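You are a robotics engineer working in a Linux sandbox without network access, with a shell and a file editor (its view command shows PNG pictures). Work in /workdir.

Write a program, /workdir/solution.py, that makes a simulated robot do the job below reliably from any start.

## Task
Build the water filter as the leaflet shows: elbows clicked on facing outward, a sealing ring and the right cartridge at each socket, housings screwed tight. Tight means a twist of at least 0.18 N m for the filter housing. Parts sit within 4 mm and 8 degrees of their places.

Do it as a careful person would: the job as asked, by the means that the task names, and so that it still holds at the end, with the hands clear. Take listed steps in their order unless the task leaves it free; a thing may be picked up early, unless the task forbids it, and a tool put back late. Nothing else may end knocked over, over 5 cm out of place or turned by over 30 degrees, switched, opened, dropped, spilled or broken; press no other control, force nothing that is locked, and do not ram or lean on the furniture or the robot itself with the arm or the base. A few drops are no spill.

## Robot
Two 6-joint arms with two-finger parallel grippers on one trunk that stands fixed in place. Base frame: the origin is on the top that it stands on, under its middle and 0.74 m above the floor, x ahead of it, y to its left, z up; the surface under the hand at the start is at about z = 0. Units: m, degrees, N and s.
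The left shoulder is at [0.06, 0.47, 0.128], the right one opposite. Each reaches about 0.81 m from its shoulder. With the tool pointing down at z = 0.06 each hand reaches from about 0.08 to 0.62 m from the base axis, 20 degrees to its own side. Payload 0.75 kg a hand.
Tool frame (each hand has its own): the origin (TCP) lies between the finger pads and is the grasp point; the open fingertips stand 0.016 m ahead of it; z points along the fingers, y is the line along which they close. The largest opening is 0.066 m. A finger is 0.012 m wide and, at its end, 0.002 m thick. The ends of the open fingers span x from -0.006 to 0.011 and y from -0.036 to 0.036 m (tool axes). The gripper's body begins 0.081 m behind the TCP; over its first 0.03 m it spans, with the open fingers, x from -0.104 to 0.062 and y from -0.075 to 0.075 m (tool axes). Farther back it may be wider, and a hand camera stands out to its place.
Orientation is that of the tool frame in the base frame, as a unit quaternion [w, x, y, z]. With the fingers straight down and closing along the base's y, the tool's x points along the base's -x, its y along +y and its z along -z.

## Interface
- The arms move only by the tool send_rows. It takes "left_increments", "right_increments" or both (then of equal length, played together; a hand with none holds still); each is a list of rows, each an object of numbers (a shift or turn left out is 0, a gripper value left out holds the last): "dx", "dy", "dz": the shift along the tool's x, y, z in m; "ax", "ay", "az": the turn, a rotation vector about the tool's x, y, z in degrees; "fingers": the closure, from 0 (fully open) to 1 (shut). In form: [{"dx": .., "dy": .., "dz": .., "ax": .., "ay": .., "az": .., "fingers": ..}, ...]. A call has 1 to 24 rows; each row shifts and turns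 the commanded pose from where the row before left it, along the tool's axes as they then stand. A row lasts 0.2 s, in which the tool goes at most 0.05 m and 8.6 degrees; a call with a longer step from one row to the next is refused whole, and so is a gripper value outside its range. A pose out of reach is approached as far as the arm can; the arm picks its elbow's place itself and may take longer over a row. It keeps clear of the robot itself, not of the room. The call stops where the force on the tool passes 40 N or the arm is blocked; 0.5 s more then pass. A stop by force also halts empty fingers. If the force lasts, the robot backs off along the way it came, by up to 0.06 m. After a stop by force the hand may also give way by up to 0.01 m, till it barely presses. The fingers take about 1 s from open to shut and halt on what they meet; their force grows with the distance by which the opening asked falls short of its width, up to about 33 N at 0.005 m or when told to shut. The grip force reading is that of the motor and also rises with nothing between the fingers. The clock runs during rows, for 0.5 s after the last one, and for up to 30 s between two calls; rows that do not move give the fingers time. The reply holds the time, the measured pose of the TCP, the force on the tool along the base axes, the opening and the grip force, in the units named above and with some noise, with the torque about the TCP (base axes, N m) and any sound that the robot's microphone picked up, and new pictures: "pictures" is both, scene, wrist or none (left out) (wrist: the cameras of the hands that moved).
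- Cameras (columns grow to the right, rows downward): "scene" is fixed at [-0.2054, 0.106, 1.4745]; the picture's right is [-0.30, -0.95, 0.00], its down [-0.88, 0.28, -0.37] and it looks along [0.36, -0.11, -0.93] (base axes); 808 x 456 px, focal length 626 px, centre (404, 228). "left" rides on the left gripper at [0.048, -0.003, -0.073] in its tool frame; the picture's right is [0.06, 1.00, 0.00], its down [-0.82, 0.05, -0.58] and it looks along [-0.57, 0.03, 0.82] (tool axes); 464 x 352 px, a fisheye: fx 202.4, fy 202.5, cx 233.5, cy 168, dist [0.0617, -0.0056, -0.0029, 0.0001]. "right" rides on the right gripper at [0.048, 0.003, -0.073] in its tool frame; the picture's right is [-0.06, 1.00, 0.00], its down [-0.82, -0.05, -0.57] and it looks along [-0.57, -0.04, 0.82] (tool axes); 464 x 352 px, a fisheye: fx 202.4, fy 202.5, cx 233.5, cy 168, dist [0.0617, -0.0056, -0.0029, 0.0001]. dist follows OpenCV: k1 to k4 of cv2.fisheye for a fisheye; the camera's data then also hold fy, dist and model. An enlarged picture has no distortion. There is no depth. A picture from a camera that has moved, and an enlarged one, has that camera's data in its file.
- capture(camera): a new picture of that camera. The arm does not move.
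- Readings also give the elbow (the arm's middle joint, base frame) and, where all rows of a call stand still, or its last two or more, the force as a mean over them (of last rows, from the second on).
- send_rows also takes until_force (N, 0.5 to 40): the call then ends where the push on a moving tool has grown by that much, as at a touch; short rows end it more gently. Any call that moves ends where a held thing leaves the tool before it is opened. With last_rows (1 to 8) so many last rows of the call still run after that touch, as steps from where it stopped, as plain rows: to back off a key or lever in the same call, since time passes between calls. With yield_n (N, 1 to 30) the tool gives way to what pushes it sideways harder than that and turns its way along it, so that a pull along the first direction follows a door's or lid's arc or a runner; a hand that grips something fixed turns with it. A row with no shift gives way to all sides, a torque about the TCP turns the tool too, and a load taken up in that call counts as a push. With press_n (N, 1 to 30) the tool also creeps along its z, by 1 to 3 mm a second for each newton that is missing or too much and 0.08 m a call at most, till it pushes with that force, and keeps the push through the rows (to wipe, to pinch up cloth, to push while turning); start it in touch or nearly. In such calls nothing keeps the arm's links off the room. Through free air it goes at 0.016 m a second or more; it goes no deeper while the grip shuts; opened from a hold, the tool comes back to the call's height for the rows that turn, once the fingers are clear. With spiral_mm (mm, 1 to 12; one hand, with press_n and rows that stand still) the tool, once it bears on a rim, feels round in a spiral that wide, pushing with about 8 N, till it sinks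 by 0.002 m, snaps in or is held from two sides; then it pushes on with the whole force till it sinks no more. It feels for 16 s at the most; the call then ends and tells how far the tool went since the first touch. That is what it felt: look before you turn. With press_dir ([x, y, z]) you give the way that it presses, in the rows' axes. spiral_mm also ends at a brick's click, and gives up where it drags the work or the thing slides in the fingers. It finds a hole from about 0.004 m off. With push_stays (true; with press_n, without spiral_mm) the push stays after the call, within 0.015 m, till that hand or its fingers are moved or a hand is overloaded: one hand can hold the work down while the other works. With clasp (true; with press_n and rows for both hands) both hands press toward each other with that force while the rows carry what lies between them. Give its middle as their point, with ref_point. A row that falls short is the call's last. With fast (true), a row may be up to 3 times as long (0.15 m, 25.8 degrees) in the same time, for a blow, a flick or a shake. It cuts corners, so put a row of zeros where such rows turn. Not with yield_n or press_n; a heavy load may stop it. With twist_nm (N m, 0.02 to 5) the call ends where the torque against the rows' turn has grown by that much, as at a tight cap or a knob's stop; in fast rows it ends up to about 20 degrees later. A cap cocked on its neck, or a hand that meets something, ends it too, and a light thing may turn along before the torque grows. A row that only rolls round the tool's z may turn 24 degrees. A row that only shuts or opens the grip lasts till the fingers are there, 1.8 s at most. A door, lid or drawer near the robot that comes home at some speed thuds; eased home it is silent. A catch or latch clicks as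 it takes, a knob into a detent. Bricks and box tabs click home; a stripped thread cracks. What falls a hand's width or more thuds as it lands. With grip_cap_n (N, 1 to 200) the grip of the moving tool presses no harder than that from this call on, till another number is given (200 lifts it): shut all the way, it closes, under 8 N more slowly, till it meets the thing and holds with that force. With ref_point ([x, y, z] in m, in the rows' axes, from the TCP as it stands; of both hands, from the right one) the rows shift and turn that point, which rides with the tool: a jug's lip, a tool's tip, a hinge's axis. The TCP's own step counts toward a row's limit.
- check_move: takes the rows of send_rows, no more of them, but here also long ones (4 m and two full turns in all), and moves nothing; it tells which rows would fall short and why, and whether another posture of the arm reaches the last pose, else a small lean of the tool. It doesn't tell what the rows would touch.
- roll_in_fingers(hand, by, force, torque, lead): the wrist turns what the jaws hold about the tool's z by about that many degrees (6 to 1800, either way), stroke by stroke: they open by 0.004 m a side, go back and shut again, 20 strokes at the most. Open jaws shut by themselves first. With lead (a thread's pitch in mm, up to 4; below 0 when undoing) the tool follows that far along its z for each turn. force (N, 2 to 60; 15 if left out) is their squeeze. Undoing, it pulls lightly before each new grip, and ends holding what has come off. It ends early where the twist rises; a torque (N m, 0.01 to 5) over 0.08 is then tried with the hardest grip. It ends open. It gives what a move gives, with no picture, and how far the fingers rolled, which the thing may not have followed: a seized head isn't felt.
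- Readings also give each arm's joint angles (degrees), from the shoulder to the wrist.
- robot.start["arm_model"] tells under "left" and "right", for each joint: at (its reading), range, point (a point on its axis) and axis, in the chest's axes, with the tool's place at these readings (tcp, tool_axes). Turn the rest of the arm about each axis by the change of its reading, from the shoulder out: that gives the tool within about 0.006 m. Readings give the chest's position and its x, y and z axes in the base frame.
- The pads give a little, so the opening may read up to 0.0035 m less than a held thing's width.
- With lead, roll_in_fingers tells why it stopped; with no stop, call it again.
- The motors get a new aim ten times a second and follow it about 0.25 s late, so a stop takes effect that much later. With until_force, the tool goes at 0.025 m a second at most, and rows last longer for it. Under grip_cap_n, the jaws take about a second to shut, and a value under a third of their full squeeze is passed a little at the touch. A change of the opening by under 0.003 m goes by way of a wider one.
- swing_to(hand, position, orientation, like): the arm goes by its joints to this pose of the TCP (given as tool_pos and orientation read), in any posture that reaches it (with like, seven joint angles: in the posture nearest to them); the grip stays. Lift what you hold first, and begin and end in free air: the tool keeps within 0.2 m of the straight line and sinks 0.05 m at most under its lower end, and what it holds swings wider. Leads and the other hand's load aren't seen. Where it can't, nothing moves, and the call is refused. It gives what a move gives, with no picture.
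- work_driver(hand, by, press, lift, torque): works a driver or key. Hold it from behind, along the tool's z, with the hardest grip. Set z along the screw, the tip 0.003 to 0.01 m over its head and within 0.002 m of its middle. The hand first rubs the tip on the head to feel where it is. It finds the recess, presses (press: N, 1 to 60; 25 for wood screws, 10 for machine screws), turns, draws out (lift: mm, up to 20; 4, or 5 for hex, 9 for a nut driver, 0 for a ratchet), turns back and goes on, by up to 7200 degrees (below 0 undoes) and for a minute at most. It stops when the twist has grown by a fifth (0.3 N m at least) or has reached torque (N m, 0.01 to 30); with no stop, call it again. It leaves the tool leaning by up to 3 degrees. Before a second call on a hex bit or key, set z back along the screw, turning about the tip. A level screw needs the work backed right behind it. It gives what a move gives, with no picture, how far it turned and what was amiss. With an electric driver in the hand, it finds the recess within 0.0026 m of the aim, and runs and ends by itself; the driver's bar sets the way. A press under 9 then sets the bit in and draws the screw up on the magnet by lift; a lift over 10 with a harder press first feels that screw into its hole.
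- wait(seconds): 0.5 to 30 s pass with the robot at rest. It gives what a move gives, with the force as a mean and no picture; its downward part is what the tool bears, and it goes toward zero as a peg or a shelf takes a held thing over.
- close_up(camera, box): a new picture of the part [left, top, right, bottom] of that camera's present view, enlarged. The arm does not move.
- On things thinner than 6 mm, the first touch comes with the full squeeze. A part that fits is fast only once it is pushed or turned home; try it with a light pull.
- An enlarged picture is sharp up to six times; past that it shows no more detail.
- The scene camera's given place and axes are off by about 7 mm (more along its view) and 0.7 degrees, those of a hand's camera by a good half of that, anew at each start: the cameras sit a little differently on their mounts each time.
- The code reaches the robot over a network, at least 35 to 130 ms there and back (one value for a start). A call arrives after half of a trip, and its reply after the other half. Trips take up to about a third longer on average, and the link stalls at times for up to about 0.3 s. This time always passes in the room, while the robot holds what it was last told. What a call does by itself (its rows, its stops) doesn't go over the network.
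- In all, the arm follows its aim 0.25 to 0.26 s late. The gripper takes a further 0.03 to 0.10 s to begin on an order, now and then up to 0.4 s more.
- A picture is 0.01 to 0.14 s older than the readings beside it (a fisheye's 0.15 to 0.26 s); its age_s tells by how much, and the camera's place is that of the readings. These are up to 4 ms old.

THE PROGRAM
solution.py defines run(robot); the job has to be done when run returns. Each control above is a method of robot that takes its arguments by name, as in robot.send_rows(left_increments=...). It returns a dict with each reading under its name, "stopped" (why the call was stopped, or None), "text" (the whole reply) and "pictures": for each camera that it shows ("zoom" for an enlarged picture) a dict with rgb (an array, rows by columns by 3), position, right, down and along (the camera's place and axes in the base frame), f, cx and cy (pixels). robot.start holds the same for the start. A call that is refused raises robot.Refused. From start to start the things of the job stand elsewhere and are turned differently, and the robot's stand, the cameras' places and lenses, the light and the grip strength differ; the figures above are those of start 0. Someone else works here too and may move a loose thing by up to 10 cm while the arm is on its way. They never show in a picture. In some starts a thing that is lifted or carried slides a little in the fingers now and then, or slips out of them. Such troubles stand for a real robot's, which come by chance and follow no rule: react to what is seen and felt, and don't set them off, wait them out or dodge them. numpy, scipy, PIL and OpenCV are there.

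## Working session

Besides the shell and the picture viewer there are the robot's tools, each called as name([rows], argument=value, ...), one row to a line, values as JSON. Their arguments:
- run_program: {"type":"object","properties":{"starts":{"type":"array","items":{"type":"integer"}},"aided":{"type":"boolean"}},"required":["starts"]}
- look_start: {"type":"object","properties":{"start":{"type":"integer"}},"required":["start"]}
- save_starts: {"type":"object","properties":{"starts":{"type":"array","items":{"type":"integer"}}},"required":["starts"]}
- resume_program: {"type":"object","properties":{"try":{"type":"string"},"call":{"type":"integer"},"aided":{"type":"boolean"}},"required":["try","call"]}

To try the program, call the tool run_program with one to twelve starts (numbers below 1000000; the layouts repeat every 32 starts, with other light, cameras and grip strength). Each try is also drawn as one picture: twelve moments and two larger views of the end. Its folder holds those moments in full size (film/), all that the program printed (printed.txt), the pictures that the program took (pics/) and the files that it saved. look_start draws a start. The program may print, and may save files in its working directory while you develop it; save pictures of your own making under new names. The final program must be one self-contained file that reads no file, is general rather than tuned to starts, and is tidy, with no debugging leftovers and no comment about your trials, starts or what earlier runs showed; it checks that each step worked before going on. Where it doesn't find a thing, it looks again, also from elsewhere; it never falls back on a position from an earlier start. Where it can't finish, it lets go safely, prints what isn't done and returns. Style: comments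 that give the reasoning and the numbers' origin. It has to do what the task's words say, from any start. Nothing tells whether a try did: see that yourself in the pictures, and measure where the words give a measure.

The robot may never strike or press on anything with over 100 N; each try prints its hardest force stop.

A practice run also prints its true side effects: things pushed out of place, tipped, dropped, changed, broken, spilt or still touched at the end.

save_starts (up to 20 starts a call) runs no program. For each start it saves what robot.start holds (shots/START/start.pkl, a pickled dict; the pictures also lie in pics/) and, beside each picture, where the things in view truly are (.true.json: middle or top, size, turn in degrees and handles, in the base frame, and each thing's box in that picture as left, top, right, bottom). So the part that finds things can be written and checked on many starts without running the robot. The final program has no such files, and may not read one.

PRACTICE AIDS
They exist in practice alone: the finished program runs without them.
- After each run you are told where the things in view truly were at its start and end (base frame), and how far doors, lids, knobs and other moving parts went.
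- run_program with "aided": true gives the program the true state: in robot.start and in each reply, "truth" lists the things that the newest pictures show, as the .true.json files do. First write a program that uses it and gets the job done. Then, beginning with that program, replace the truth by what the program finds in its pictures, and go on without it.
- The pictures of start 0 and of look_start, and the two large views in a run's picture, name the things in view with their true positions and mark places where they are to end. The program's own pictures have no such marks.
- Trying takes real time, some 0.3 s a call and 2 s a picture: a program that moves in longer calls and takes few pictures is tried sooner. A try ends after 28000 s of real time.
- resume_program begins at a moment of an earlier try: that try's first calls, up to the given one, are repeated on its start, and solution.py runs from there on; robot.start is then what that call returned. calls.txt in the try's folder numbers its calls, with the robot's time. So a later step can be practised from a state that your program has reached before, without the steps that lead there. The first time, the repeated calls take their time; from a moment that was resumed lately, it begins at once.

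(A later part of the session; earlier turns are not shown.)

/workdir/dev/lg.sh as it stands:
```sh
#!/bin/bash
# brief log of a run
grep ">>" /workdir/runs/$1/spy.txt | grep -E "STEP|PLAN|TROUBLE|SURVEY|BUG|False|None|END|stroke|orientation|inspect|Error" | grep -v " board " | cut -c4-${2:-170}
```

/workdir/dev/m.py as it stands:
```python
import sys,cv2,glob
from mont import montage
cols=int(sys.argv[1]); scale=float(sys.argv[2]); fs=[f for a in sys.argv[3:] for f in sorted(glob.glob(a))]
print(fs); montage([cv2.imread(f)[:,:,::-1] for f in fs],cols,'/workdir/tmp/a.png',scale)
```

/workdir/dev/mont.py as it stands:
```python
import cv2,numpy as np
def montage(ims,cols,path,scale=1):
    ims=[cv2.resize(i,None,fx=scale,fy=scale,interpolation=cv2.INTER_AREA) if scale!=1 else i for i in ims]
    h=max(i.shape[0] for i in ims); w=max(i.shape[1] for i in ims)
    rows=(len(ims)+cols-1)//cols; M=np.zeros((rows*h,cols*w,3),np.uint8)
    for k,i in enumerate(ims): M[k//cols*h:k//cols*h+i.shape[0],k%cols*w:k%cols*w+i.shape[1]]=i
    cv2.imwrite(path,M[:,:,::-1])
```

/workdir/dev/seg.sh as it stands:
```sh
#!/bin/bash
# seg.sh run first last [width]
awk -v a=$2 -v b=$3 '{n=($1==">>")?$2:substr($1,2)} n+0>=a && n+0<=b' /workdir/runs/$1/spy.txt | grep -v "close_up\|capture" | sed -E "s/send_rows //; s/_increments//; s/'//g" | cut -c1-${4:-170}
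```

```bash
cd /workdir/dev; ./lg.sh 039_start58 | sed -n '/STEP filter/,$p'; ./seg.sh 039_start58 690 846 150 | grep -v "^#.*grip_cap.*w=0.06" | sed -E 's/; the commanded.*//' | grep -E ">> .* (twist|see|base|SEATED)|twist_nm|grip_cap" | grep -v "right: 2, grip_cap_n: 200. .0.2" | head -70
```

```text
399 STEP filter housing t=603.7 real=768 cpu=100
399 PLAN filter housing [ 404.4 -235.8   75. ] tilt 1 cost 1.8 right lean 19 grip 20 [  1.3   0.  115.3]  1s
402 PLAN filter housing [ 402.1 -235.8   74.8] tilt 1 cost 1.8 right lean 19 grip 20 [  1.3   0.  115.3]  1s
419 base sup 1.00 n48 None 
450 stroke left 16 lean 7
519 STEP filter housing t=823.8 real=1040 cpu=113
519 PLAN filter housing [ 419.3 -401.5   74.8] tilt 1 cost 1.6 right lean 9 grip 10 [  2.2   0.  115. ]  1s
564 stroke right 19 lean 0
633 STEP filter housing t=1035.2 real=1312 cpu=123
633 PLAN filter housing [ 434.5 -495.7   62.6] tilt 0 cost 1.6 right lean 10 grip 10 [  2.2   0.  115. ]  1s
652 base sup 0.91 n50 None 
673 stroke right 19 lean 0
763 TROUBLE the housing does not get tight
804 SURVEY 9s missing [] leaflet True [True, True] base [273.9 -36. ] 17.1
804 STEP filter housing t=1385.3 real=1780 cpu=141
804 stroke right 19 lean 0
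846 END t=1466.1 real=1869 cpu=143
#690 t=1115.5 {right: 2, grip_cap_n: 200} [0.1917, -0.0624, 0.1569] F[-0.2, 1.7, -0.1] M[0.04, 0.0, 0.02] w=0.0545 
#691 t=1121.0 {right: 24, twist_nm: 0.15} [0.1912, -0.0641, 0.1564] F[0.8, 5.1, -2.2] M[-0.13, -0.23, 0.01] w=0.0542 
#692 t=1126.4 {right: 24, twist_nm: 0.15} [0.1911, -0.0644, 0.1555] F[1.3, 4.5, -6.8] M[0.05, -0.06, 0.04] w=0.0542 
#693 t=1129.8 {right: 14, twist_nm: 0.15} [0.1912, -0.0645, 0.1552] F[0.2, 1.9, -9.5] M[0.3, -0.1, 0.05] w=0.0542 
>> 693 twist 0.07 z 153.9 F [ 0.2  1.9 -9.5]
#700 t=1143.1 {right: 2, grip_cap_n: 200} [0.1884, -0.0649, 0.1562] F[-1.6, -8.8, 7.2] M[0.01, 0.14, 0.0] w=0.0532 
#701 t=1148.5 {right: 24, twist_nm: 0.15} [0.1861, -0.0569, 0.1542] F[-3.0, -3.7, 0.6] M[-0.18, -0.75, 0.04] w=0.0532 
#702 t=1154.0 {right: 24, twist_nm: 0.15} [0.1873, -0.0578, 0.1532] F[-1.4, 0.0, 5.8] M[-0.79, -0.4, 0.09] w=0.0532 
#703 t=1157.4 {right: 14, twist_nm: 0.15} [0.1873, -0.0583, 0.1528] F[-2.8, -3.0, 4.8] M[0.19, -0.15, 0.07] w=0.0532 
>> 703 twist 0.08 z 151.5 F [-2.8 -3.   4.8]
#713 t=1173.1 {right: 2, grip_cap_n: 200} [0.1919, -0.0609, 0.1571] F[0.2, 1.9, -0.4] M[-0.22, 0.07, 0.0] w=0.0527 
#714 t=1181.7 {right: 24, twist_nm: 0.15} [0.186, -0.0643, 0.1563] F[-4.2, -6.8, 10.4] M[0.01, -0.58, 0.12] w=0.0528 
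#715 t=1187.2 {right: 24, twist_nm: 0.15} [0.1797, -0.0598, 0.1552] F[-4.1, 2.5, 5.0] M[-0.75, -0.14, 0.09] w=0.0528 
#716 t=1191.1 {right: 14, twist_nm: 0.15} [0.1798, -0.0567, 0.1554] F[-2.6, 7.9, 5.8] M[-0.6, 0.21, 0.09] w=0.0528 
>> 716 twist 0.05 z 154.3 F [-2.6  7.9  5.8]
#723 t=1204.0 {right: 2, grip_cap_n: 200} [0.1918, -0.0625, 0.1541] F[3.7, 9.4, -1.0] M[-0.15, 0.01, -0.01] w=0.0529 
#724 t=1211.1 {right: 24, twist_nm: 0.15} [0.1844, -0.0646, 0.1533] F[-4.4, -11.0, 8.9] M[0.03, -0.16, 0.06] w=0.0531 
#725 t=1216.5 {right: 24, twist_nm: 0.15} [0.1779, -0.059, 0.1521] F[-4.0, -2.1, 4.0] M[-0.27, -0.22, 0.08] w=0.0531 
#726 t=1219.9 {right: 14, twist_nm: 0.15} [0.1785, -0.0557, 0.152] F[-1.0, 8.2, 7.2] M[-0.61, 0.13, 0.06] w=0.0531 
>> 726 twist 0.02 z 150.8 F [-1.   8.2  7.2]
#733 t=1232.8 {right: 2, grip_cap_n: 200} [0.1944, -0.0633, 0.1495] F[2.2, 1.0, 0.2] M[0.33, -0.03, -0.03] w=0.0505 
#734 t=1238.7 {right: 24, twist_nm: 0.15} [0.1812, -0.0612, 0.1485] F[-1.9, 5.0, -1.6] M[-0.16, -0.75, 0.1] w=0.0505 
#735 t=1244.1 {right: 24, twist_nm: 0.15} [0.1706, -0.0588, 0.1487] F[-5.1, 3.0, -6.2] M[-0.28, -0.18, 0.08] w=0.0505 
#736 t=1247.5 {right: 14, twist_nm: 0.15} [0.1716, -0.0595, 0.1483] F[-4.4, 1.5, -6.5] M[0.23, -0.02, 0.02] w=0.0503 
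>> 736 twist 0.04 z 146.7 F [-4.4  1.5 -6.5]
#743 t=1260.3 {right: 2, grip_cap_n: 200} [0.1902, -0.0661, 0.1485] F[-2.0, -5.9, 8.5] M[0.12, -0.03, 0.05] w=0.0529 
#744 t=1261.5 {right: 24, twist_nm: 0.15} [0.1902, -0.0662, 0.1485] F[-0.5, -1.3, 2.0] M[0.49, -0.08, 0.01] w=0.0529 stopped in row 3 (right hand): th
>> 744 twist 0.05 z 147.0 F [-0.5 -1.3  2. ]
>> 745 twist 0.13 z 147.0 F [-1.5 -4.  -1.3]
>> 746 twist 0.13 z 146.9 F [-0.8 -2.9  1.4]
>> 747 twist 0.14 z 147.0 F [-0.2 -3.4  4.8]
>> 748 twist 0.1 z 146.7 F [-0.5 -1.7  2.3]
#749 t=1272.3 {right: 24, twist_nm: 0.15} [0.178, -0.0592, 0.1474] F[-5.7, -2.2, -6.0] M[-0.23, -0.11, 0.1] w=0.0526 
#750 t=1277.7 {right: 24, twist_nm: 0.15} [0.1698, -0.056, 0.1468] F[-6.7, 2.7, -4.8] M[0.17, 0.04, 0.12] w=0.0525 
#751 t=1280.9 {right: 13, twist_nm: 0.15} [0.1732, -0.0568, 0.1465] F[-5.5, -1.4, 1.6] M[0.69, -0.01, -0.08] w=0.0525 
>> 751 twist -0.02 z 145.0 F [-5.5 -1.4  1.6]
#757 t=1292.5 {right: 2, grip_cap_n: 200} [0.1908, -0.0642, 0.1504] F[1.6, 0.7, 0.3] M[-0.08, 0.02, 0.02] w=0.0517 
#758 t=1299.5 {right: 24, twist_nm: 0.15} [0.1792, -0.0619, 0.1495] F[-8.5, -9.5, 10.0] M[-0.05, -0.58, 0.14] w=0.0521 
#759 t=1304.9 {right: 24, twist_nm: 0.15} [0.1707, -0.0549, 0.1487] F[-6.2, 4.4, 6.5] M[-0.81, -0.2, 0.1] w=0.0521 
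#760 t=1309.5 {right: 14, twist_nm: 0.15} [0.1711, -0.0519, 0.1483] F[-6.3, 6.8, 1.3] M[0.35, -0.16, 0.12] w=0.0521 
>> 760 twist 0.15 z 146.9 F [-6.3  6.8  1.3]
>> 804 SURVEY 9s missing [] leaflet True [True, True] base [273.9 -36. ] 17.1
>> 807 see True sup 0.79 n99 [-7.5  1.6 -4.7]mm [-0.2  0.1 -0. ]deg
>> 810 see True sup 0.76 n89 [-0.6  0.3 -0.7]mm [-0.2  0.2 -0. ]deg
#819 t=1414.6 {right: 2, grip_cap_n: 200} [0.181, -0.0586, 0.1527] F[3.2, 7.1, 1.4] M[-0.57, 0.23, -0.02] w=0.0535 
#820 t=1420.9 {right: 24, twist_nm: 0.15} [0.1785, -0.0593, 0.1521] F[0.3, -2.1, 4.7] M[-0.13, -0.5, 0.06] w=0.0535 
#821 t=1426.3 {right: 24, twist_nm: 0.15} [0.1766, -0.0581, 0.1511] F[0.5, 3.0, 0.2] M[-0.84, -0.19, 0.07] w=0.0535 
#822 t=1429.7 {right: 14, twist_nm: 0.15} [0.1766, -0.0571, 0.1513] F[1.2, 3.9, -0.4] M[-0.57, 0.2, 0.07] w=0.0534 
>> 822 twist 0.03 z 150.2 F [ 1.2  3.9 -0.4]
#831 t=1444.8 {right: 2, grip_cap_n: 200} [0.1792, -0.0579, 0.1494] F[0.7, 4.7, 0.3] M[-0.28, 0.1, -0.04] w=0.0531 
#832 t=1447.3 {right: 24, twist_nm: 0.15} [0.1791, -0.0586, 0.1489] F[-0.4, 1.8, 2.3] M[-0.23, 0.22, -0.03] w=0.053 stopped in row 8 (right hand): the
>> 832 twist -0.04 z 147.9 F [-0.4  1.8  2.3]
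>> 833 twist 0.08 z 147.9 F [1.7 5.2 4.1]
>> 834 twist 0.27 z 147.9 F [-0.1  0.7  1.8]
>> 835 twist 0.34 z 147.9 F [-0.7 -0.6  0.2]
>> 836 twist 0.44 z 147.9 F [ 0.2 -2.2 -0.1]
>> 840 base sup 0.95 n93 [-2.   1.  -0.3]mm [ 0.1  0.2 -0.2]deg local [ 0.9  1.4 -0.3]mm [ 0.1  0.2 -0. ]deg
>> 841 see True sup 0.82 n103 [-5.9 -1.2  0.6]mm [-0.4  0.   0. ]deg
>> 841 SEATED filter housing True
```

```bash
cd /workdir/dev; ./seg.sh 039_start58 673 714 170 | sed -E 's/; the commanded.*//' | cut -c1-150; python3 m.py 3 0.6 ../runs/039_start58/o068*_see.jpg ../runs/039_start58/o0807_see.jpg ../runs/039_start58/o0810_see.jpg ../runs/039_start58/o0841_see.jpg
```

```text
>> 673 see True sup 0.86 n134 [1.  0.3 0.7]mm [ 0.  -0.3  0. ]deg
>> 673 SEATED filter housing True
>> 673 SCREW
>> 673 stroke right 19 lean 0
#674 t=1093.5 {right: 2, grip_cap_n: 200} [0.1873, -0.0656, 0.2079] F[0.5, 0.9, -2.4] M[0.08, 0.0, 0.02] w=0.0661 
#675 t=1098.6 {right: 22} [0.1931, -0.0622, 0.2131] F[-1.4, -5.3, -2.5] M[0.09, -0.03, -0.03] w=0.0661 
>> 676 see True sup 0.82 n113 [-0.4 -1.   0. ]mm [-0.4  0.2  0. ]deg
#677 t=1100.9 {right: 6} [0.1911, -0.0611, 0.1892] F[2.2, 5.0, 1.6] M[-0.1, 0.01, -0.01] w=0.0661 
#678 t=1102.1 {right: 3} [0.1926, -0.0607, 0.1829] F[1.4, 0.5, 1.1] M[-0.1, 0.01, 0.0] w=0.0661 
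#679 t=1103.1 {right: 2} [0.1914, -0.0641, 0.1814] F[-1.2, -1.3, -0.1] M[0.06, -0.05, 0.0] w=0.0661 
#680 t=1104.1 {right: 2} [0.1912, -0.0623, 0.1817] F[0.1, -1.2, -1.7] M[-0.04, 0.02, 0.0] w=0.0661 
#681 t=1105.2 {right: 2} [0.1917, -0.061, 0.1821] F[0.8, 1.6, -1.0] M[-0.03, 0.0, -0.03] w=0.0661 
>> 682 see True sup 0.83 n116 [0.3 0.3 0.5]mm [ 0.2  0.1 -0. ]deg
#683 t=1107.2 {right: 5} [0.1922, -0.0625, 0.1644] F[1.6, 4.4, 0.7] M[-0.09, 0.03, 0.0] w=0.0661 
#684 t=1108.4 {right: 3} [0.1916, -0.062, 0.1563] F[0.0, 0.5, 2.4] M[-0.1, 0.03, -0.03] w=0.0661 
#685 t=1109.5 {right: 2} [0.1923, -0.0638, 0.1583] F[0.0, 0.7, -1.2] M[0.0, 0.05, 0.0] w=0.0661 
#686 t=1110.5 {right: 2} [0.1922, -0.0618, 0.1583] F[-0.3, 0.2, -1.4] M[-0.09, 0.0, 0.03] w=0.0661 
#687 t=1111.7 {right: 3} [0.1892, -0.0623, 0.1622] F[0.0, 0.0, -2.2] M[0.1, 0.0, -0.01] w=0.0661 
#688 t=1112.7 {right: 2} [0.1929, -0.0611, 0.1612] F[-0.2, 0.8, 0.7] M[-0.07, 0.04, 0.0] w=0.0661 
#689 t=1113.8 {right: 2} [0.1916, -0.0634, 0.1574] F[-0.3, 1.0, 1.0] M[0.07, -0.05, 0.02] w=0.0661 
#690 t=1115.5 {right: 2, grip_cap_n: 200} [0.1917, -0.0624, 0.1569] F[-0.2, 1.7, -0.1] M[0.04, 0.0, 0.02] w=0.0545 
#691 t=1121.0 {right: 24, twist_nm: 0.15} [0.1912, -0.0641, 0.1564] F[0.8, 5.1, -2.2] M[-0.13, -0.23, 0.01] w=0.0542 
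#692 t=1126.4 {right: 24, twist_nm: 0.15} [0.1911, -0.0644, 0.1555] F[1.3, 4.5, -6.8] M[0.05, -0.06, 0.04] w=0.0542 
#693 t=1129.8 {right: 14, twist_nm: 0.15} [0.1912, -0.0645, 0.1552] F[0.2, 1.9, -9.5] M[0.3, -0.1, 0.05] w=0.0542 
>> 693 twist 0.07 z 153.9 F [ 0.2  1.9 -9.5]
#694 t=1131.0 {right: 2, grip_cap_n: 200} [0.1934, -0.0649, 0.1553] F[1.1, 1.7, -8.1] M[0.28, -0.04, -0.02] w=0.0661 
#695 t=1136.4 {right: 24} [0.1861, -0.0593, 0.1614] F[0.2, -0.4, -1.9] M[0.09, -0.01, -0.03] w=0.0661 
#696 t=1137.7 {right: 3} [0.1832, -0.0591, 0.1618] F[-2.3, 1.2, -0.1] M[-0.02, 0.05, -0.1] w=0.0661 
#697 t=1139.1 {right: 4} [0.1971, -0.0649, 0.1579] F[-0.9, -3.1, -1.1] M[0.07, 0.01, -0.03] w=0.0661 
#698 t=1140.3 {right: 3} [0.1944, -0.0637, 0.1582] F[2.6, 2.5, 1.6] M[-0.14, 0.01, 0.05] w=0.0661 
#699 t=1141.3 {right: 2} [0.1912, -0.0624, 0.1561] F[1.7, -1.3, 2.8] M[-0.27, -0.04, 0.0] w=0.0661 
#700 t=1143.1 {right: 2, grip_cap_n: 200} [0.1884, -0.0649, 0.1562] F[-1.6, -8.8, 7.2] M[0.01, 0.14, 0.0] w=0.0532 
#701 t=1148.5 {right: 24, twist_nm: 0.15} [0.1861, -0.0569, 0.1542] F[-3.0, -3.7, 0.6] M[-0.18, -0.75, 0.04] w=0.0532 
#702 t=1154.0 {right: 24, twist_nm: 0.15} [0.1873, -0.0578, 0.1532] F[-1.4, 0.0, 5.8] M[-0.79, -0.4, 0.09] w=0.0532 
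#703 t=1157.4 {right: 14, twist_nm: 0.15} [0.1873, -0.0583, 0.1528] F[-2.8, -3.0, 4.8] M[0.19, -0.15, 0.07] w=0.0532 
>> 703 twist 0.08 z 151.5 F [-2.8 -3.   4.8]
#704 t=1158.6 {right: 2, grip_cap_n: 200} [0.1912, -0.0585, 0.1526] F[0.9, 1.4, 1.1] M[-0.12, 0.02, 0.01] w=0.0659 
#705 t=1164.0 {right: 24} [0.1919, -0.0636, 0.1583] F[0.6, 4.0, -0.1] M[-0.05, 0.01, -0.01] w=0.0659 
#706 t=1165.2 {right: 3} [0.1919, -0.0636, 0.1578] F[1.8, 4.6, 0.1] M[-0.11, 0.01, 0.02] w=0.0659 
#707 t=1166.3 {right: 2} [0.1906, -0.0622, 0.1569] F[-0.8, -4.7, -1.5] M[0.06, -0.1, -0.01] w=0.0659 
#708 t=1167.3 {right: 2} [0.1923, -0.0606, 0.1565] F[0.7, 1.4, 1.9] M[-0.06, 0.1, -0.01] w=0.0659 
#709 t=1168.3 {right: 2} [0.1924, -0.0633, 0.1532] F[0.2, 1.3, 1.3] M[0.09, 0.02, 0.01] w=0.0659 
#710 t=1169.3 {right: 2} [0.1912, -0.0643, 0.1544] F[1.3, 2.7, -0.9] M[0.08, -0.06, 0.01] w=0.0659 
#711 t=1170.3 {right: 2} [0.1907, -0.0614, 0.1569] F[0.8, 1.1, -1.4] M[-0.14, -0.02, 0.01] w=0.0659 
#712 t=1171.4 {right: 2} [0.1915, -0.0614, 0.157] F[-1.1, -1.1, 0.1] M[0.04, -0.01, -0.01] w=0.0659 
#713 t=1173.1 {right: 2, grip_cap_n: 200} [0.1919, -0.0609, 0.1571] F[0.2, 1.9, -0.4] M[-0.22, 0.07, 0.0] w=0.0527 
#714 t=1181.7 {right: 24, twist_nm: 0.15} [0.186, -0.0643, 0.1563] F[-4.2, -6.8, 10.4] M[0.01, -0.58, 0.12] w=0.0528 
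['../runs/039_start58/o0682_see.jpg', '../runs/039_start58/o0807_see.jpg', '../runs/039_start58/o0810_see.jpg', '../runs/039_start58/o0841_see.jpg']
```

View /workdir/tmp/a.png

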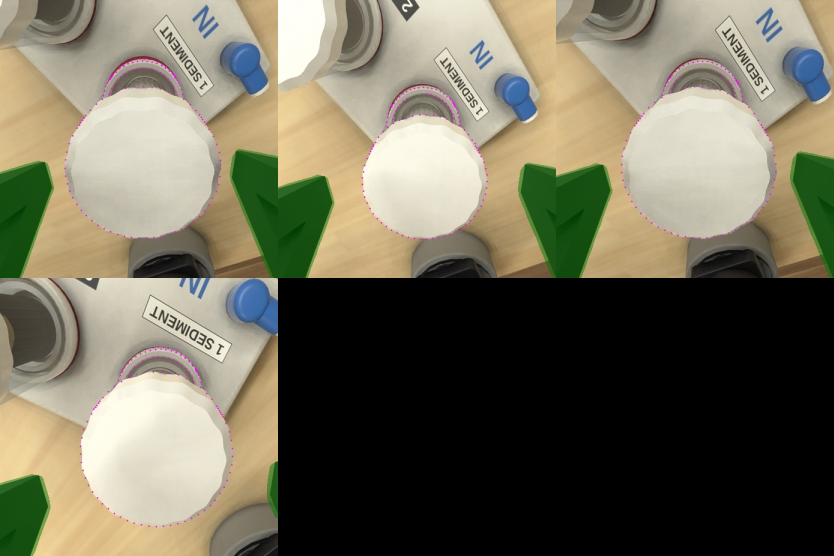

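```bash
cd /workdir/dev; ./lg.sh 039_start59 | sed -n '/STEP filter/,$p'; ./seg.sh 039_start59 556 590 170 | sed -E 's/; the commanded.*//'
```

```text
410 STEP filter housing t=628.8 real=809 cpu=95
410 PLAN filter housing [ 420.1 -260.    75. ] tilt 1 cost 1.8 right lean 9 grip 10 [  2.2   0.  115. ]  2s
464 stroke right 19 lean 0
536 STEP filter housing t=858.0 real=1079 cpu=107
536 PLAN filter housing [ 311.  -350.7   74.8] tilt 1 cost 1.6 right lean 9 grip 10 [  2.2   0.  115. ]  1s
583 see False sup 0.12 n7 [0. 0. 0.]mm [0. 0. 0.]deg
586 see False sup 0.52 n68 [0. 0. 0.]mm [0. 0. 0.]deg
590 see False sup 0.50 n83 [0. 0. 0.]mm [0. 0. 0.]deg
590 SEATED filter housing False
590 TROUBLE the filter housing does not sit right
699 SURVEY 54s missing ['filter housing'] leaflet True [True, True] base [243.7 -26.5] -165.1
699 STEP filter housing t=1134.8 real=1396 cpu=172
705 orientation 0.9 3
705 inspect filter housing [ 0.  -0.  -0.2]mm [-0.1  0.  -0. ]deg tilt 89 mid [ 304.  -531.    27.8]
705 PLAN filter housing [ 304.  -531.    27.8] tilt 89 cost 5.3 right lean 1 grip 90 [-9.5  0.  33. ] stage [ 634.2 -533.6   27.7] 90 5s
731 PLAN filter housing [ 590.3 -488.6   26.9] tilt 90 cost 3.8 right lean 30 grip 60 [ -2.4   0.  114.8]  3s
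733 PLAN filter housing [ 592.3 -486.4   27.8] tilt 90 cost 3.8 right lean 30 grip 60 [ -2.4   0.  114.8]  3s
746 base sup 0.77 n103 None 
764 held False sup 0.48 n48 x8 tool-in-part [0. 0. 0.] [0. 0. 0.] w 0.0487 foot [ 4.3 -0.7 12.9]mm [ 0.1 -0.1 -0.7]deg
775 held False sup 0.50 n35 x8 tool-in-part [0. 0. 0.] [0. 0. 0.] w 0.0486 foot [ 0.6  0.6 11.7]mm [ 0.3 -0.4  0.3]deg
778 held False sup 0.55 n21 x8 tool-in-part [0. 0. 0.] [0. 0. 0.] w 0.0482 foot [ -3.3 -18.1 -29.8]mm [-3.7 -1.   0.9]deg
788 stroke right 19 lean 0
859 STEP filter housing t=1461.9 real=1831 cpu=205
859 TROUBLE no filter housing was found
898 SURVEY 10s missing [] leaflet True [True, True] base [243.1 -27.6] -165.3
898 STEP filter housing t=1525.5 real=1890 cpu=215
906 orientation 0.94 3
906 inspect filter housing [ 0.2 -0.7  0. ]mm [ 0.6  0.2 -0. ]deg tilt 179 mid [ 328.1 -267.5   72.8]
906 PLAN filter housing [ 328.1 -267.5   72.8] tilt 179 cost 8.2 right lean 69 grip 110 [ 7.9  0.  23.9] stage [ 545.8 -445.2   27.7] 90 5s
909 PLAN filter housing [ 328.3 -259.8   75.2] tilt 179 cost 8.2 right lean 69 grip 110 [ 7.9  0.  23.9] stage [ 545.8 -445.2   27.7] 90 6s
933 PLAN filter housing [ 592.  -488.8   28.1] tilt 90 cost 5.3 right lean 0 grip 90 [  4.5   0.  107. ] stage [ 544.2 -594.2   27.7] 90 3s
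962 PLAN filter housing [ 499.6 -551.1   28.8] tilt 90 cost 3.8 right lean 30 grip 60 [ -2.4   0.  114.8]  2s
965 PLAN filter housing [ 500.1 -549.7   28. ] tilt 90 cost 3.8 right lean 30 grip 60 [ -2.4   0.  114.8]  2s
1003 stroke right 19 lean 0
1073 END t=1864.4 real=2232 cpu=246
#556 t=887.7 {right: 5} [0.2462, -0.0379, 0.2524] F[3.0, 7.2, 2.5] M[-0.12, 0.05, -0.03] w=0.0537 
#557 t=889.3 {right: 5} [0.2428, -0.0374, 0.2406] F[2.1, 6.5, 2.4] M[-0.1, 0.01, 0.0] w=0.0535 
#558 t=891.0 {right: 5} [0.2451, -0.0382, 0.2278] F[2.5, 6.2, 0.6] M[-0.06, 0.01, -0.01] w=0.0535 
#559 t=892.6 {right: 5} [0.2446, -0.0373, 0.2167] F[1.9, 6.7, 1.3] M[-0.07, 0.07, -0.02] w=0.0535 
#560 t=894.2 {right: 5} [0.2438, -0.0372, 0.2057] F[2.0, 5.8, 1.3] M[-0.11, 0.01, -0.06] w=0.0535 
#561 t=895.9 {right: 5} [0.246, -0.0384, 0.1932] F[-0.9, 1.0, -0.3] M[-0.11, 0.04, 0.01] w=0.0535 
#562 t=897.5 {right: 5} [0.2436, -0.0362, 0.1798] F[-0.7, -2.4, -0.5] M[0.13, -0.02, 0.0] w=0.0535 
#563 t=899.3 {right: 5} [0.2439, -0.0376, 0.1738] F[2.8, 5.3, -0.4] M[-0.11, 0.02, -0.03] w=0.0535 
#564 t=900.5 {right: 3} [0.2448, -0.0381, 0.1715] F[2.0, 4.8, 1.0] M[-0.09, 0.07, -0.04] w=0.0535 
>> 564 lower 13 (9) [ 0.1 -0.8 12.5]mm [-0.1  0.2 -0.1]deg F [2.  4.8 1. ]
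>> 565 base sup 0.98 n91 [ 0.8 -1.1 -0.3]mm [-0.1 -0.1 -0.2]deg local [ 0.4 -0.7 -0.3]mm [-0.1 -0.1 -0.1]deg
>> 567 held True sup 0.83 n35 x8 tool-in-part [-3.3 -0.1 -4.4] [-0.  27.8 -0. ] w 0.0535 foot [ 52.1 -14.7  19.4]mm [ -7.2 -26.8  -0. ]deg
#568 t=906.2 {right: 11} [0.2536, -0.0429, 0.1672] F[-1.0, -3.4, -1.6] M[0.01, -0.3, -0.06] w=0.0533 
#569 t=907.5 {right: 3} [0.2483, -0.0403, 0.1684] F[0.3, -4.8, -2.6] M[-0.02, -0.28, -0.04] w=0.0533 
#570 t=908.5 {right: 2} [0.2473, -0.0396, 0.1689] F[5.2, 4.6, 0.1] M[-0.13, -0.2, 0.03] w=0.0533 
#571 t=909.7 {right: 3} [0.2474, -0.039, 0.1671] F[5.2, 4.5, 0.6] M[-0.21, -0.16, 0.02] w=0.0533 
#572 t=911.0 {right: 3} [0.2475, -0.0383, 0.1633] F[1.3, -1.4, 2.1] M[-0.04, -0.2, -0.04] w=0.0533 
#573 t=912.2 {right: 3} [0.2462, -0.0391, 0.1632] F[4.8, 6.0, 1.3] M[0.07, -0.2, 0.06] w=0.0533 
#574 t=913.4 {right: 3} [0.2454, -0.0388, 0.1627] F[-0.3, 0.2, 3.9] M[0.06, -0.11, 0.06] w=0.0533 
>> 574 lower 1 (4) [-2.7  1.4  2. ]mm [0.2 0.3 0.3]deg F [-0.3  0.2  3.9]
>> 576 held True sup 0.76 n32 x8 tool-in-part [ 0.5  0.4 -1.6] [-0.1 -0.9 -0. ] w 0.0533 foot [-4.7  1.2  0.4]mm [0.3 1.2 0.3]deg
#577 t=916.5 {right: 4} [0.243, -0.038, 0.1626] F[2.6, 4.2, 0.5] M[0.05, 0.01, 0.02] w=0.0533 
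>> 577 lower 1 (1) [ 0.1 -0.5  0. ]mm [-0.3 -0.   0.1]deg F [2.6 4.2 0.5]
#578 t=918.1 {right: 5, press_n: 5} [0.2424, -0.039, 0.1624] F[1.7, 3.3, 6.5] M[-0.3, 0.0, 0.03] w=0.0533 
#579 t=919.4 {right: 2, grip_cap_n: 200} [0.2409, -0.0381, 0.1612] F[1.6, 3.8, 2.6] M[-0.06, 0.07, 0.02] w=0.0661 
#580 t=921.0 {right: 5} [0.247, -0.0416, 0.174] F[-2.1, -3.7, -1.9] M[0.07, -0.05, -0.03] w=0.0661 
#581 t=923.1 {right: 7} [0.2547, -0.04, 0.2142] F[-2.9, -4.6, -2.7] M[0.07, -0.07, 0.04] w=0.0661 
>> 582 base sup 0.81 n135 [-0.1 -0.6 -0. ]mm [-0.1  0.   0. ]deg local [-0.1 -0.4 -0. ]mm [-0.1  0.   0. ]deg
>> 583 see False sup 0.12 n7 [0. 0. 0.]mm [0. 0. 0.]deg
#584 t=927.1 {right: 14} [0.1371, -0.1175, 0.2335] F[0.4, 2.8, 1.2] M[-0.08, 0.02, -0.08] w=0.0661 
>> 585 base sup 0.96 n79 [0.4 0.7 0.7]mm [ 0.1 -0.1 -0.1]deg local [0.3 0.6 0.7]mm [ 0.1 -0.1  0.1]deg
>> 586 see False sup 0.52 n68 [0. 0. 0.]mm [0. 0. 0.]deg
#587 t=933.3 {right: 24} [0.3619, -0.0819, 0.2201] F[-3.6, -1.7, -1.5] M[-0.01, -0.07, -0.03] w=0.0661 
#588 t=934.1 {right: 1} [0.3618, -0.0819, 0.2202] F[-2.2, -2.0, 0.4] M[-0.02, -0.04, -0.01] w=0.0661 
>> 589 base sup 0.93 n126 [ 0.5 -0.5  0.3]mm [-0.  0.  0.]deg local [-0.2 -0.1  0.3]mm [-0.  0.  0.]deg
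>> 590 see False sup 0.50 n83 [0. 0. 0.]mm [0. 0. 0.]deg
>> 590 SEATED filter housing False
>> 590 TROUBLE the filter housing does not sit right
>> 590 RECOVER
```

```bash
cd /workdir/dev; ./seg.sh 039_start51 152 175 190 | sed -E 's/; the commanded.*//'; echo; ./seg.sh 039_start52 100 120 170 | grep -E ">>|press|grip_cap"
```

```text
#152 t=280.3 {right: 8} [0.1532, 0.0087, 0.137] F[-0.9, -4.6, -0.1] M[0.14, -0.01, 0.02] w=0.0182 
>> 153 base sup 0.98 n158 [-1.7  0.   0.1]mm [-0.  -0.  -0.3]deg local [-0.5 -0.2  0.1]mm [-0.  -0.  -0.2]deg
>> 154 held True sup 0.88 n99 tool-in-part [-0.2  0.  -0.1] [0.6 2.9 0.4] w 0.0182 
#155 t=282.5 {right: 5} [0.1507, 0.0118, 0.0841] F[0.0, 1.1, 1.6] M[-0.09, -0.01, 0.03] w=0.0182 
>> 156 held True sup 1.00 n115 tool-in-part [ 0.4  0.2 -0.6] [-0.4 -3.6 -0.8] w 0.0182 
>> 157 base sup 0.97 n145 [-1.2  0.2  0.4]mm [-0.  -0.1 -0. ]deg local [-0.5  0.1  0.4]mm [-0.  -0.1 -0. ]deg
#158 t=284.9 {right: 6} [0.148, 0.0101, 0.08] F[-0.5, -3.5, 0.1] M[0.05, 0.02, 0.0] w=0.0182 
>> 158 lower 21 (1) [ 0.1 -1.3 20.9]mm [-0.6 -0.2 -0.2]deg F [-0.5 -3.5  0.1]
>> 159 base sup 0.93 n137 [-1.3 -0.1  0.8]mm [-0.1 -0.1 -0. ]deg local [-0.5 -0.2  0.8]mm [-0.1 -0.1 -0.1]deg
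>> 160 held True sup 0.91 n85 tool-in-part [-0.5 -0.3  0.7] [0.3 3.  1. ] w 0.0182 foot [ 1.4 -1.5 21.4]mm [-1.5 -3.1  0.8]deg
#161 t=286.8 {right: 4} [0.1476, 0.0115, 0.0764] F[1.3, 5.6, -0.1] M[-0.11, 0.03, -0.02] w=0.0182 
#162 t=287.8 {right: 2} [0.1491, 0.0105, 0.0758] F[1.7, 5.3, -0.2] M[-0.07, 0.04, 0.01] w=0.0182 
#163 t=288.7 {right: 2} [0.1452, 0.0101, 0.0756] F[-0.9, -1.9, 0.4] M[0.04, -0.07, 0.01] w=0.0182 
#164 t=289.7 {right: 2} [0.1485, 0.0096, 0.0753] F[-0.4, -1.4, 1.1] M[-0.08, 0.04, -0.03] w=0.0182 
#165 t=290.8 {right: 2} [0.1456, 0.0101, 0.0754] F[-0.3, -2.9, 0.2] M[0.03, -0.01, 0.03] w=0.0182 
#166 t=291.8 {right: 2} [0.1472, 0.0118, 0.0747] F[-1.8, 0.0, 0.3] M[-0.13, -0.02, -0.04] w=0.0182 
#167 t=293.0 {right: 3} [0.1467, 0.0092, 0.0699] F[0.1, 2.0, 1.7] M[-0.08, 0.03, -0.04] w=0.0182 
#168 t=294.2 {right: 3} [0.1468, 0.0097, 0.0696] F[0.2, 0.1, 1.4] M[-0.09, 0.03, 0.02] w=0.0182 
#169 t=295.4 {right: 3} [0.1471, 0.0098, 0.0689] F[-1.1, -4.1, 3.8] M[0.07, -0.07, -0.01] w=0.0182 
>> 169 lower 9 (3) [-0.3 -0.5 10.4]mm [-0.   0.3 -0.1]deg F [-1.1 -4.1  3.8]
>> 170 held True sup 0.92 n86 tool-in-part [ 0.   0.2 -0. ] [ 0.3  0.  -0.4] w 0.0182 foot [-0.3 -0.5 10.4]mm [ 0.2  0.1 -0.5]deg
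#171 t=298.1 {right: 10, press_n: 13} [0.143, 0.0133, 0.0578] F[-2.4, -3.1, 16.5] M[-0.29, 0.08, -0.04] w=0.0183 
#172 t=300.7 {right: 10, press_n: 17} [0.143, 0.0133, 0.0576] F[-2.0, -4.3, 15.9] M[-0.24, 0.09, 0.0] w=0.0183 
#173 t=303.3 {right: 10, press_n: 21} [0.1427, 0.0137, 0.0519] F[-3.1, -7.1, 21.5] M[-0.27, 0.12, -0.07] w=0.0183 
>> 173 TROUBLE the green elbow did not click
>> 173 RECOVER
#174 t=304.3 {left: 2, grip_cap_n: 200} [0.2648, 0.4104, 0.3016] F[0.4, -0.1, 0.5] M[-0.01, -0.04, -0.02] w=0.066 
#175 t=305.3 {left: 2, grip_cap_n: 200} [0.2648, 0.4104, 0.3016] F[0.0, 0.5, -0.6] M[0.02, 0.01, -0.02] w=0.066 

>> 101 held True sup 0.96 n114 tool-in-part [ 0.2 -0.3  0. ] [-1.9 -1.4 -0.9] w 0.032 
>> 102 lower 21 (1) [-0.1 -0.6 19.6]mm [0.2 0.2 0.5]deg F [ 2.  -1.  -0.3]
>> 103 base sup 0.95 n53 [ 0.6 -0.5  0.1]mm [0.1 0.  0.2]deg local [0.9 0.5 0.1]mm [ 0.1  0.  -0.1]deg
>> 104 held True sup 0.97 n112 tool-in-part [-0.3  0.5  0.7] [1.4 1.4 0.4] w 0.032 foot [-0.6 -0.7 20.2]mm [-1.3  0.8  1.8]deg
>> 111 lower 9 (3) [-0.5 -0.6  9.4]mm [-0.1  0.1  0.1]deg F [ 0.8 -0.8  1.2]
>> 112 held True sup 0.97 n111 tool-in-part [ 0.  -0.1 -0.1] [-0.7  0.2 -0.5] w 0.032 foot [-0.7 -0.9  9.4]mm [-0.2  0.1 -0.7]deg
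#113 t=223.7 {left: 10, press_n: 13} [0.1737, 0.0126, 0.0486] F[-0.1, 5.6, 12.7] M[-0.1, 0.09, -0.01] w=0.032 heard: snap
#114 t=224.9 {left: 2, grip_cap_n: 200} [0.174, 0.0137, 0.0434] F[0.6, 0.5, 0.7] M[-0.02, 0.1, -0.06] w=0.0442 
>> 117 base sup 0.97 n125 [ 0.7 -0.3  0.2]mm [ 0.  -0.  -0.1]deg local [ 0.3 -0.   0.2]mm [ 0. -0.  0.]deg
>> 118 see True sup 0.99 n148 [-1.  -0.8 -0.9]mm [ 1.1 -0.3 -1. ]deg
>> 118 SEATED blue elbow True
>> 118 STEP green elbow t=228.3 real=331 cpu=48
```

```bash
cd /workdir/src; wc -l *; cat 85_fit.py
```

```text
    12 00_head.py
   123 10_geometry.py
   316 20_vision.py
   412 30_shapes.py
   404 40_arm.py
   189 50_room.py
   200 60_find.py
   268 70_bench.py
   177 75_plan.py
   238 80_handle.py
   177 85_fit.py
   130 90_job.py
  2646 total
# ---------------------------------------------------------------------------
# Fitting parts to the base, and screwing the housings tight.
# ---------------------------------------------------------------------------

# A housing sinks two turns of its 4 mm thread. The task asks for 0.18 N m; friction adds up to
# 0.14 N m to the wrist's reading, and from about 0.6 N m on the loose base turns along.
PITCH, THREAD, TIGHT = 0.004, 0.008, 0.37


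class Fitting(Handling):
    def find_base(self, arm):
        """The base's pose as the hand sees it now, or None. It may have been nudged."""
        bench, picture = self.bench, arm.picture()
        for shift, degrees in ((0.0005, 0.2), (0.005, 3)):
            base = bench.sight(arm, arm.view(picture), bench.base, shift, degrees)
            if base is not None:
                return base
        return None

    def base_from_here(self, arm):
        """The base's pose as seen from here, which cancels the calibration's error, or else as it is known."""
        base = self.find_base(arm) if self.bench.base_in_sight(arm, [arm.tool])[0] > 1 else None
        return self.bench.base.pose if base is None else base

    def seek_base(self, arm, near):
        """Makes sure of the base from higher up, in a posture as like the given tool pose as may be."""
        bench = self.bench
        views = bench.viewpoints(arm, bench.base.pose[:3, 3], (0.3, 0.36), (0, 15, 30, 45), (-25, 0, 25), range(-90, 91, 45))
        poses = np.array([shifted(near, 0.06 * Z), *views])
        poses = poses[bench.space(arm).clearance_at(poses) > 0.01]
        unlike = np.linalg.norm(arm.joints_for(poses) - arm.joints_for(near), axis=1)
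        unlike += 500 * ramp(-bench.base_in_sight(arm, poses), -1.5, -1)
        for tool in poses[np.argsort(unlike)[:12:3]]:
            if bench.visit(arm, tool) and self.find_base(arm) is not None:
                return
        raise Trouble("the base is not where it was")

    def hover(self, arm, seat):
        """Brings the held part over its seat. Gives the seat as turned to suit the hand."""
        bench, part = self.bench, arm.holding
        for go in (self.seek_base, bench.travel):
            goal = self.planner.best_pose(arm, [bench.base.pose @ seat], part.clears + HEADROOM - part.drop)
            seat, self.aim = inv(bench.base.pose) @ goal, goal @ inv(arm.in_hand)
            go(arm, shifted(goal, (part.clears + HEADROOM) * Z) @ inv(arm.in_hand))
            if not self.see_held(arm):
                raise Trouble(f"the {part.name} was not seen in the hand")
        return seat

    def has_entered(self, arm, goal):
        self.see_held(arm)
        return arm.load[2, 3] - goal[2, 3] < arm.holding.entry - 0.0025

    def insert(self, arm, seat):
        """Puts the held part onto its stem, socket or spigot. Gives the seat as turned to suit the hand."""
        part = arm.holding
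        seat = self.hover(arm, seat)
        base, arm.retreat = self.base_from_here(arm), arm.tool
        self.bench.link.sounds.clear()
        # If it catches on the rim and cannot feel its way in, the aim is tried a millimetre to each side.
        for aside in np.vstack([np.zeros(3), circle(0.001, n=4)]):
            if not self.lower(arm, base @ seat, part.entry + 0.007, 0.012):
                raise Trouble(f"something is in the way of the {part.name}")
            base = self.base_from_here(arm)
            self.see_held(arm)
            goal = shifted(base @ seat, aside)
            arm.settle(shifted(goal, (part.entry + 0.003) * Z) @ inv(arm.in_hand), arm.in_hand[:3, 3], 0.0006, 6)
            self.lower(arm, goal, part.entry - 0.005, 0.003)
            if self.has_entered(arm, goal):
                break
            if part.push:
                arm.press(max(part.push, 8), 4, spiral_mm=3)
                if self.has_entered(arm, goal):
                    break
        else:
            raise Trouble(f"the {part.name} does not go onto its place")
        # The guide has centred it by now, better than any picture could.
        self.push_home(arm, shifted(goal, (arm.load - goal)[:3, 3] * [1, 1, 0]))
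        self.let_go(arm)
        return seat

    def push_home(self, arm, goal):
        part, sounds = arm.holding, self.bench.link.sounds
        if part.kind != "elbow":
            self.lower(arm, goal, part.drop + 0.001, 0.005)
            if part.push:
                arm.press(part.push, 5)
            return
        for more in (0, 4, 8):
            if sounds[-1:] != ["snap"]:
                arm.press(part.push + more, 10)
        if sounds[-1:] != ["snap"]:
            raise Trouble(f"the {part.name} did not click")

    def is_seated(self, part, seat, arm=None):
        """Looks at a part on the base: from where the arm has just left it, and from two more sides if in doubt."""
        part.pose = self.bench.base.pose @ seat
        for arm in itertools.islice(itertools.chain([arm] if arm else [], self.lookouts(part)), 3):
            part.pose = goal = self.base_from_here(arm) @ seat
            if self.see(arm, part, 0.003):
                miss = (part.pose - goal)[:3, 3]
                degrees = angle(part.pose[:3, 2], Z) if len(part.spins) > 1 else gap(goal, part.pose)[1]
                # The task allows 4 mm and 8 degrees. A part can only be this low where its guide centres it.
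                if np.hypot(*miss[:2]) < 0.006 and miss[2] < 0.0035 and degrees < 6:
                    return True
        return False

    # -- Screwing.

    def stroke(self, housing):
        """The arm, and the grips on the cap that make the longest clockwise stroke with the least lean.

        The far socket may be out of reach of an upright hand. A leaning one goes round the housing's axis."""
        bench, azimuths, options = self.bench, np.arange(360, -360, -10), []
        place = pose(housing.pose[:3, 3])
        for arm, lean in itertools.product(bench.arms, (0, 7, -7, 14, -14, 21, -21)):
            grips = np.array([pose(0.114 * Z, leaning(azimuth, lean)) for azimuth in azimuths])
            q, space = arm.joints_for(place @ grips), Space(arm, bench.blocks([housing]), OPEN)
            # A nearly straight arm is too stiff along itself to give way to the housing.
            good = (space.clearance(q) > 0.004) & (q[:, 2] > 32)
            starts = space.clearance_at(backed(place @ grips, STAND_OFF)) > 0.004
            good[1:] &= np.abs(np.diff(q, axis=0)).max(1) < 25
            for first in np.flatnonzero(starts[:36]):
                count = np.cumprod(good[first:first + 19]).sum()
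                if count > 6:
                    merit = count - abs(lean) - np.abs(q[first:first + count, 5]).max() / 100 + q[first, 2] / 100
                    options.append((merit, arm, grips[first:first + count]))
        if not options:
            raise Trouble("no hand can turn the housing")
        _, arm, grips = max(options, key=lambda option: option[0])
        return arm, inv(housing.pose) @ place @ grips

    def twist(self, arm):
        """The torque against a clockwise turn. Only the last joint bears it, and that has little friction."""
        return -arm.reading("moment") @ arm.read_pose[:3, 2]

    def tighten(self, arm, centre):
        """Turns on in small steps, each of which adds 0.15 N m at the thread's end; whether the housing is tight."""
        twists = [self.twist(arm)]
        while len(twists) < 5 or (twists[-1] > 0.15 and len(twists) < 16):
            # A twist that is high and stays so has the base turning along.
            if twists[-1] > TIGHT or sum(twist > TIGHT - 0.08 for twist in twists) > 3:
                return True
            arm.glide(pose(centre, rz(-1.5)) @ pose(-centre) @ arm.tool)
            twists.append(self.twist(arm))
        return False

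    def turn_on(self, arm, path, centre):
        """Follows a stroke to its end or until the housing is tight; whether it is."""
        while len(path):
            stopped = arm.follow(path, 0.08, twist_nm=0.15)
            if stopped and "torque" not in stopped:
                raise Trouble(f"the {arm.side} hand met something")
            if (stopped or self.twist(arm) > 0.15) and self.tighten(arm, centre):
                return True
            # It was the joints' friction that stopped it.
            path = path[np.abs(path - arm.joints).max(1).argmin() + 1:] if stopped else []
        return False

    def screw(self, housing):
        """Turns a housing that rests on its thread until it is tight. Gives the arm that did it."""
        housing.pose = self.bench.base.pose @ housing.seat
        arm, grips = self.stroke(housing)
        self.reach(arm, housing, grips[0])
        place = pose(housing.pose[:3, 3], aligning(housing.pose[:3, 2], Z) @ housing.pose[:3, :3])
        sinking, lowest = PITCH / 36 * np.arange(len(grips)), (self.bench.base.pose @ housing.seat)[2, 3] - THREAD
        for _ in range(int(1.5 * THREAD / sinking[-1]) + 1):
            self.move_in(arm, place @ grips[0])
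            self.squeeze(arm, housing, grips[0])
            # Aiming a millimetre deeper keeps the housing on its thread.
            path = arm.joints_for([shifted(place @ T, -(0.001 + sunk) * Z) for T, sunk in zip(grips, sinking)])
            if self.turn_on(arm, path[1:], place[:3, 3]):
                self.withdraw(arm, OPEN)
                return arm
            arm.set_opening(OPEN)
            place[2, 3] = max(place[2, 3] - sinking[-1], lowest)
            arm.follow(arm.joints_for(place @ grips[::-1]))
        raise Trouble("the housing does not get tight")
```

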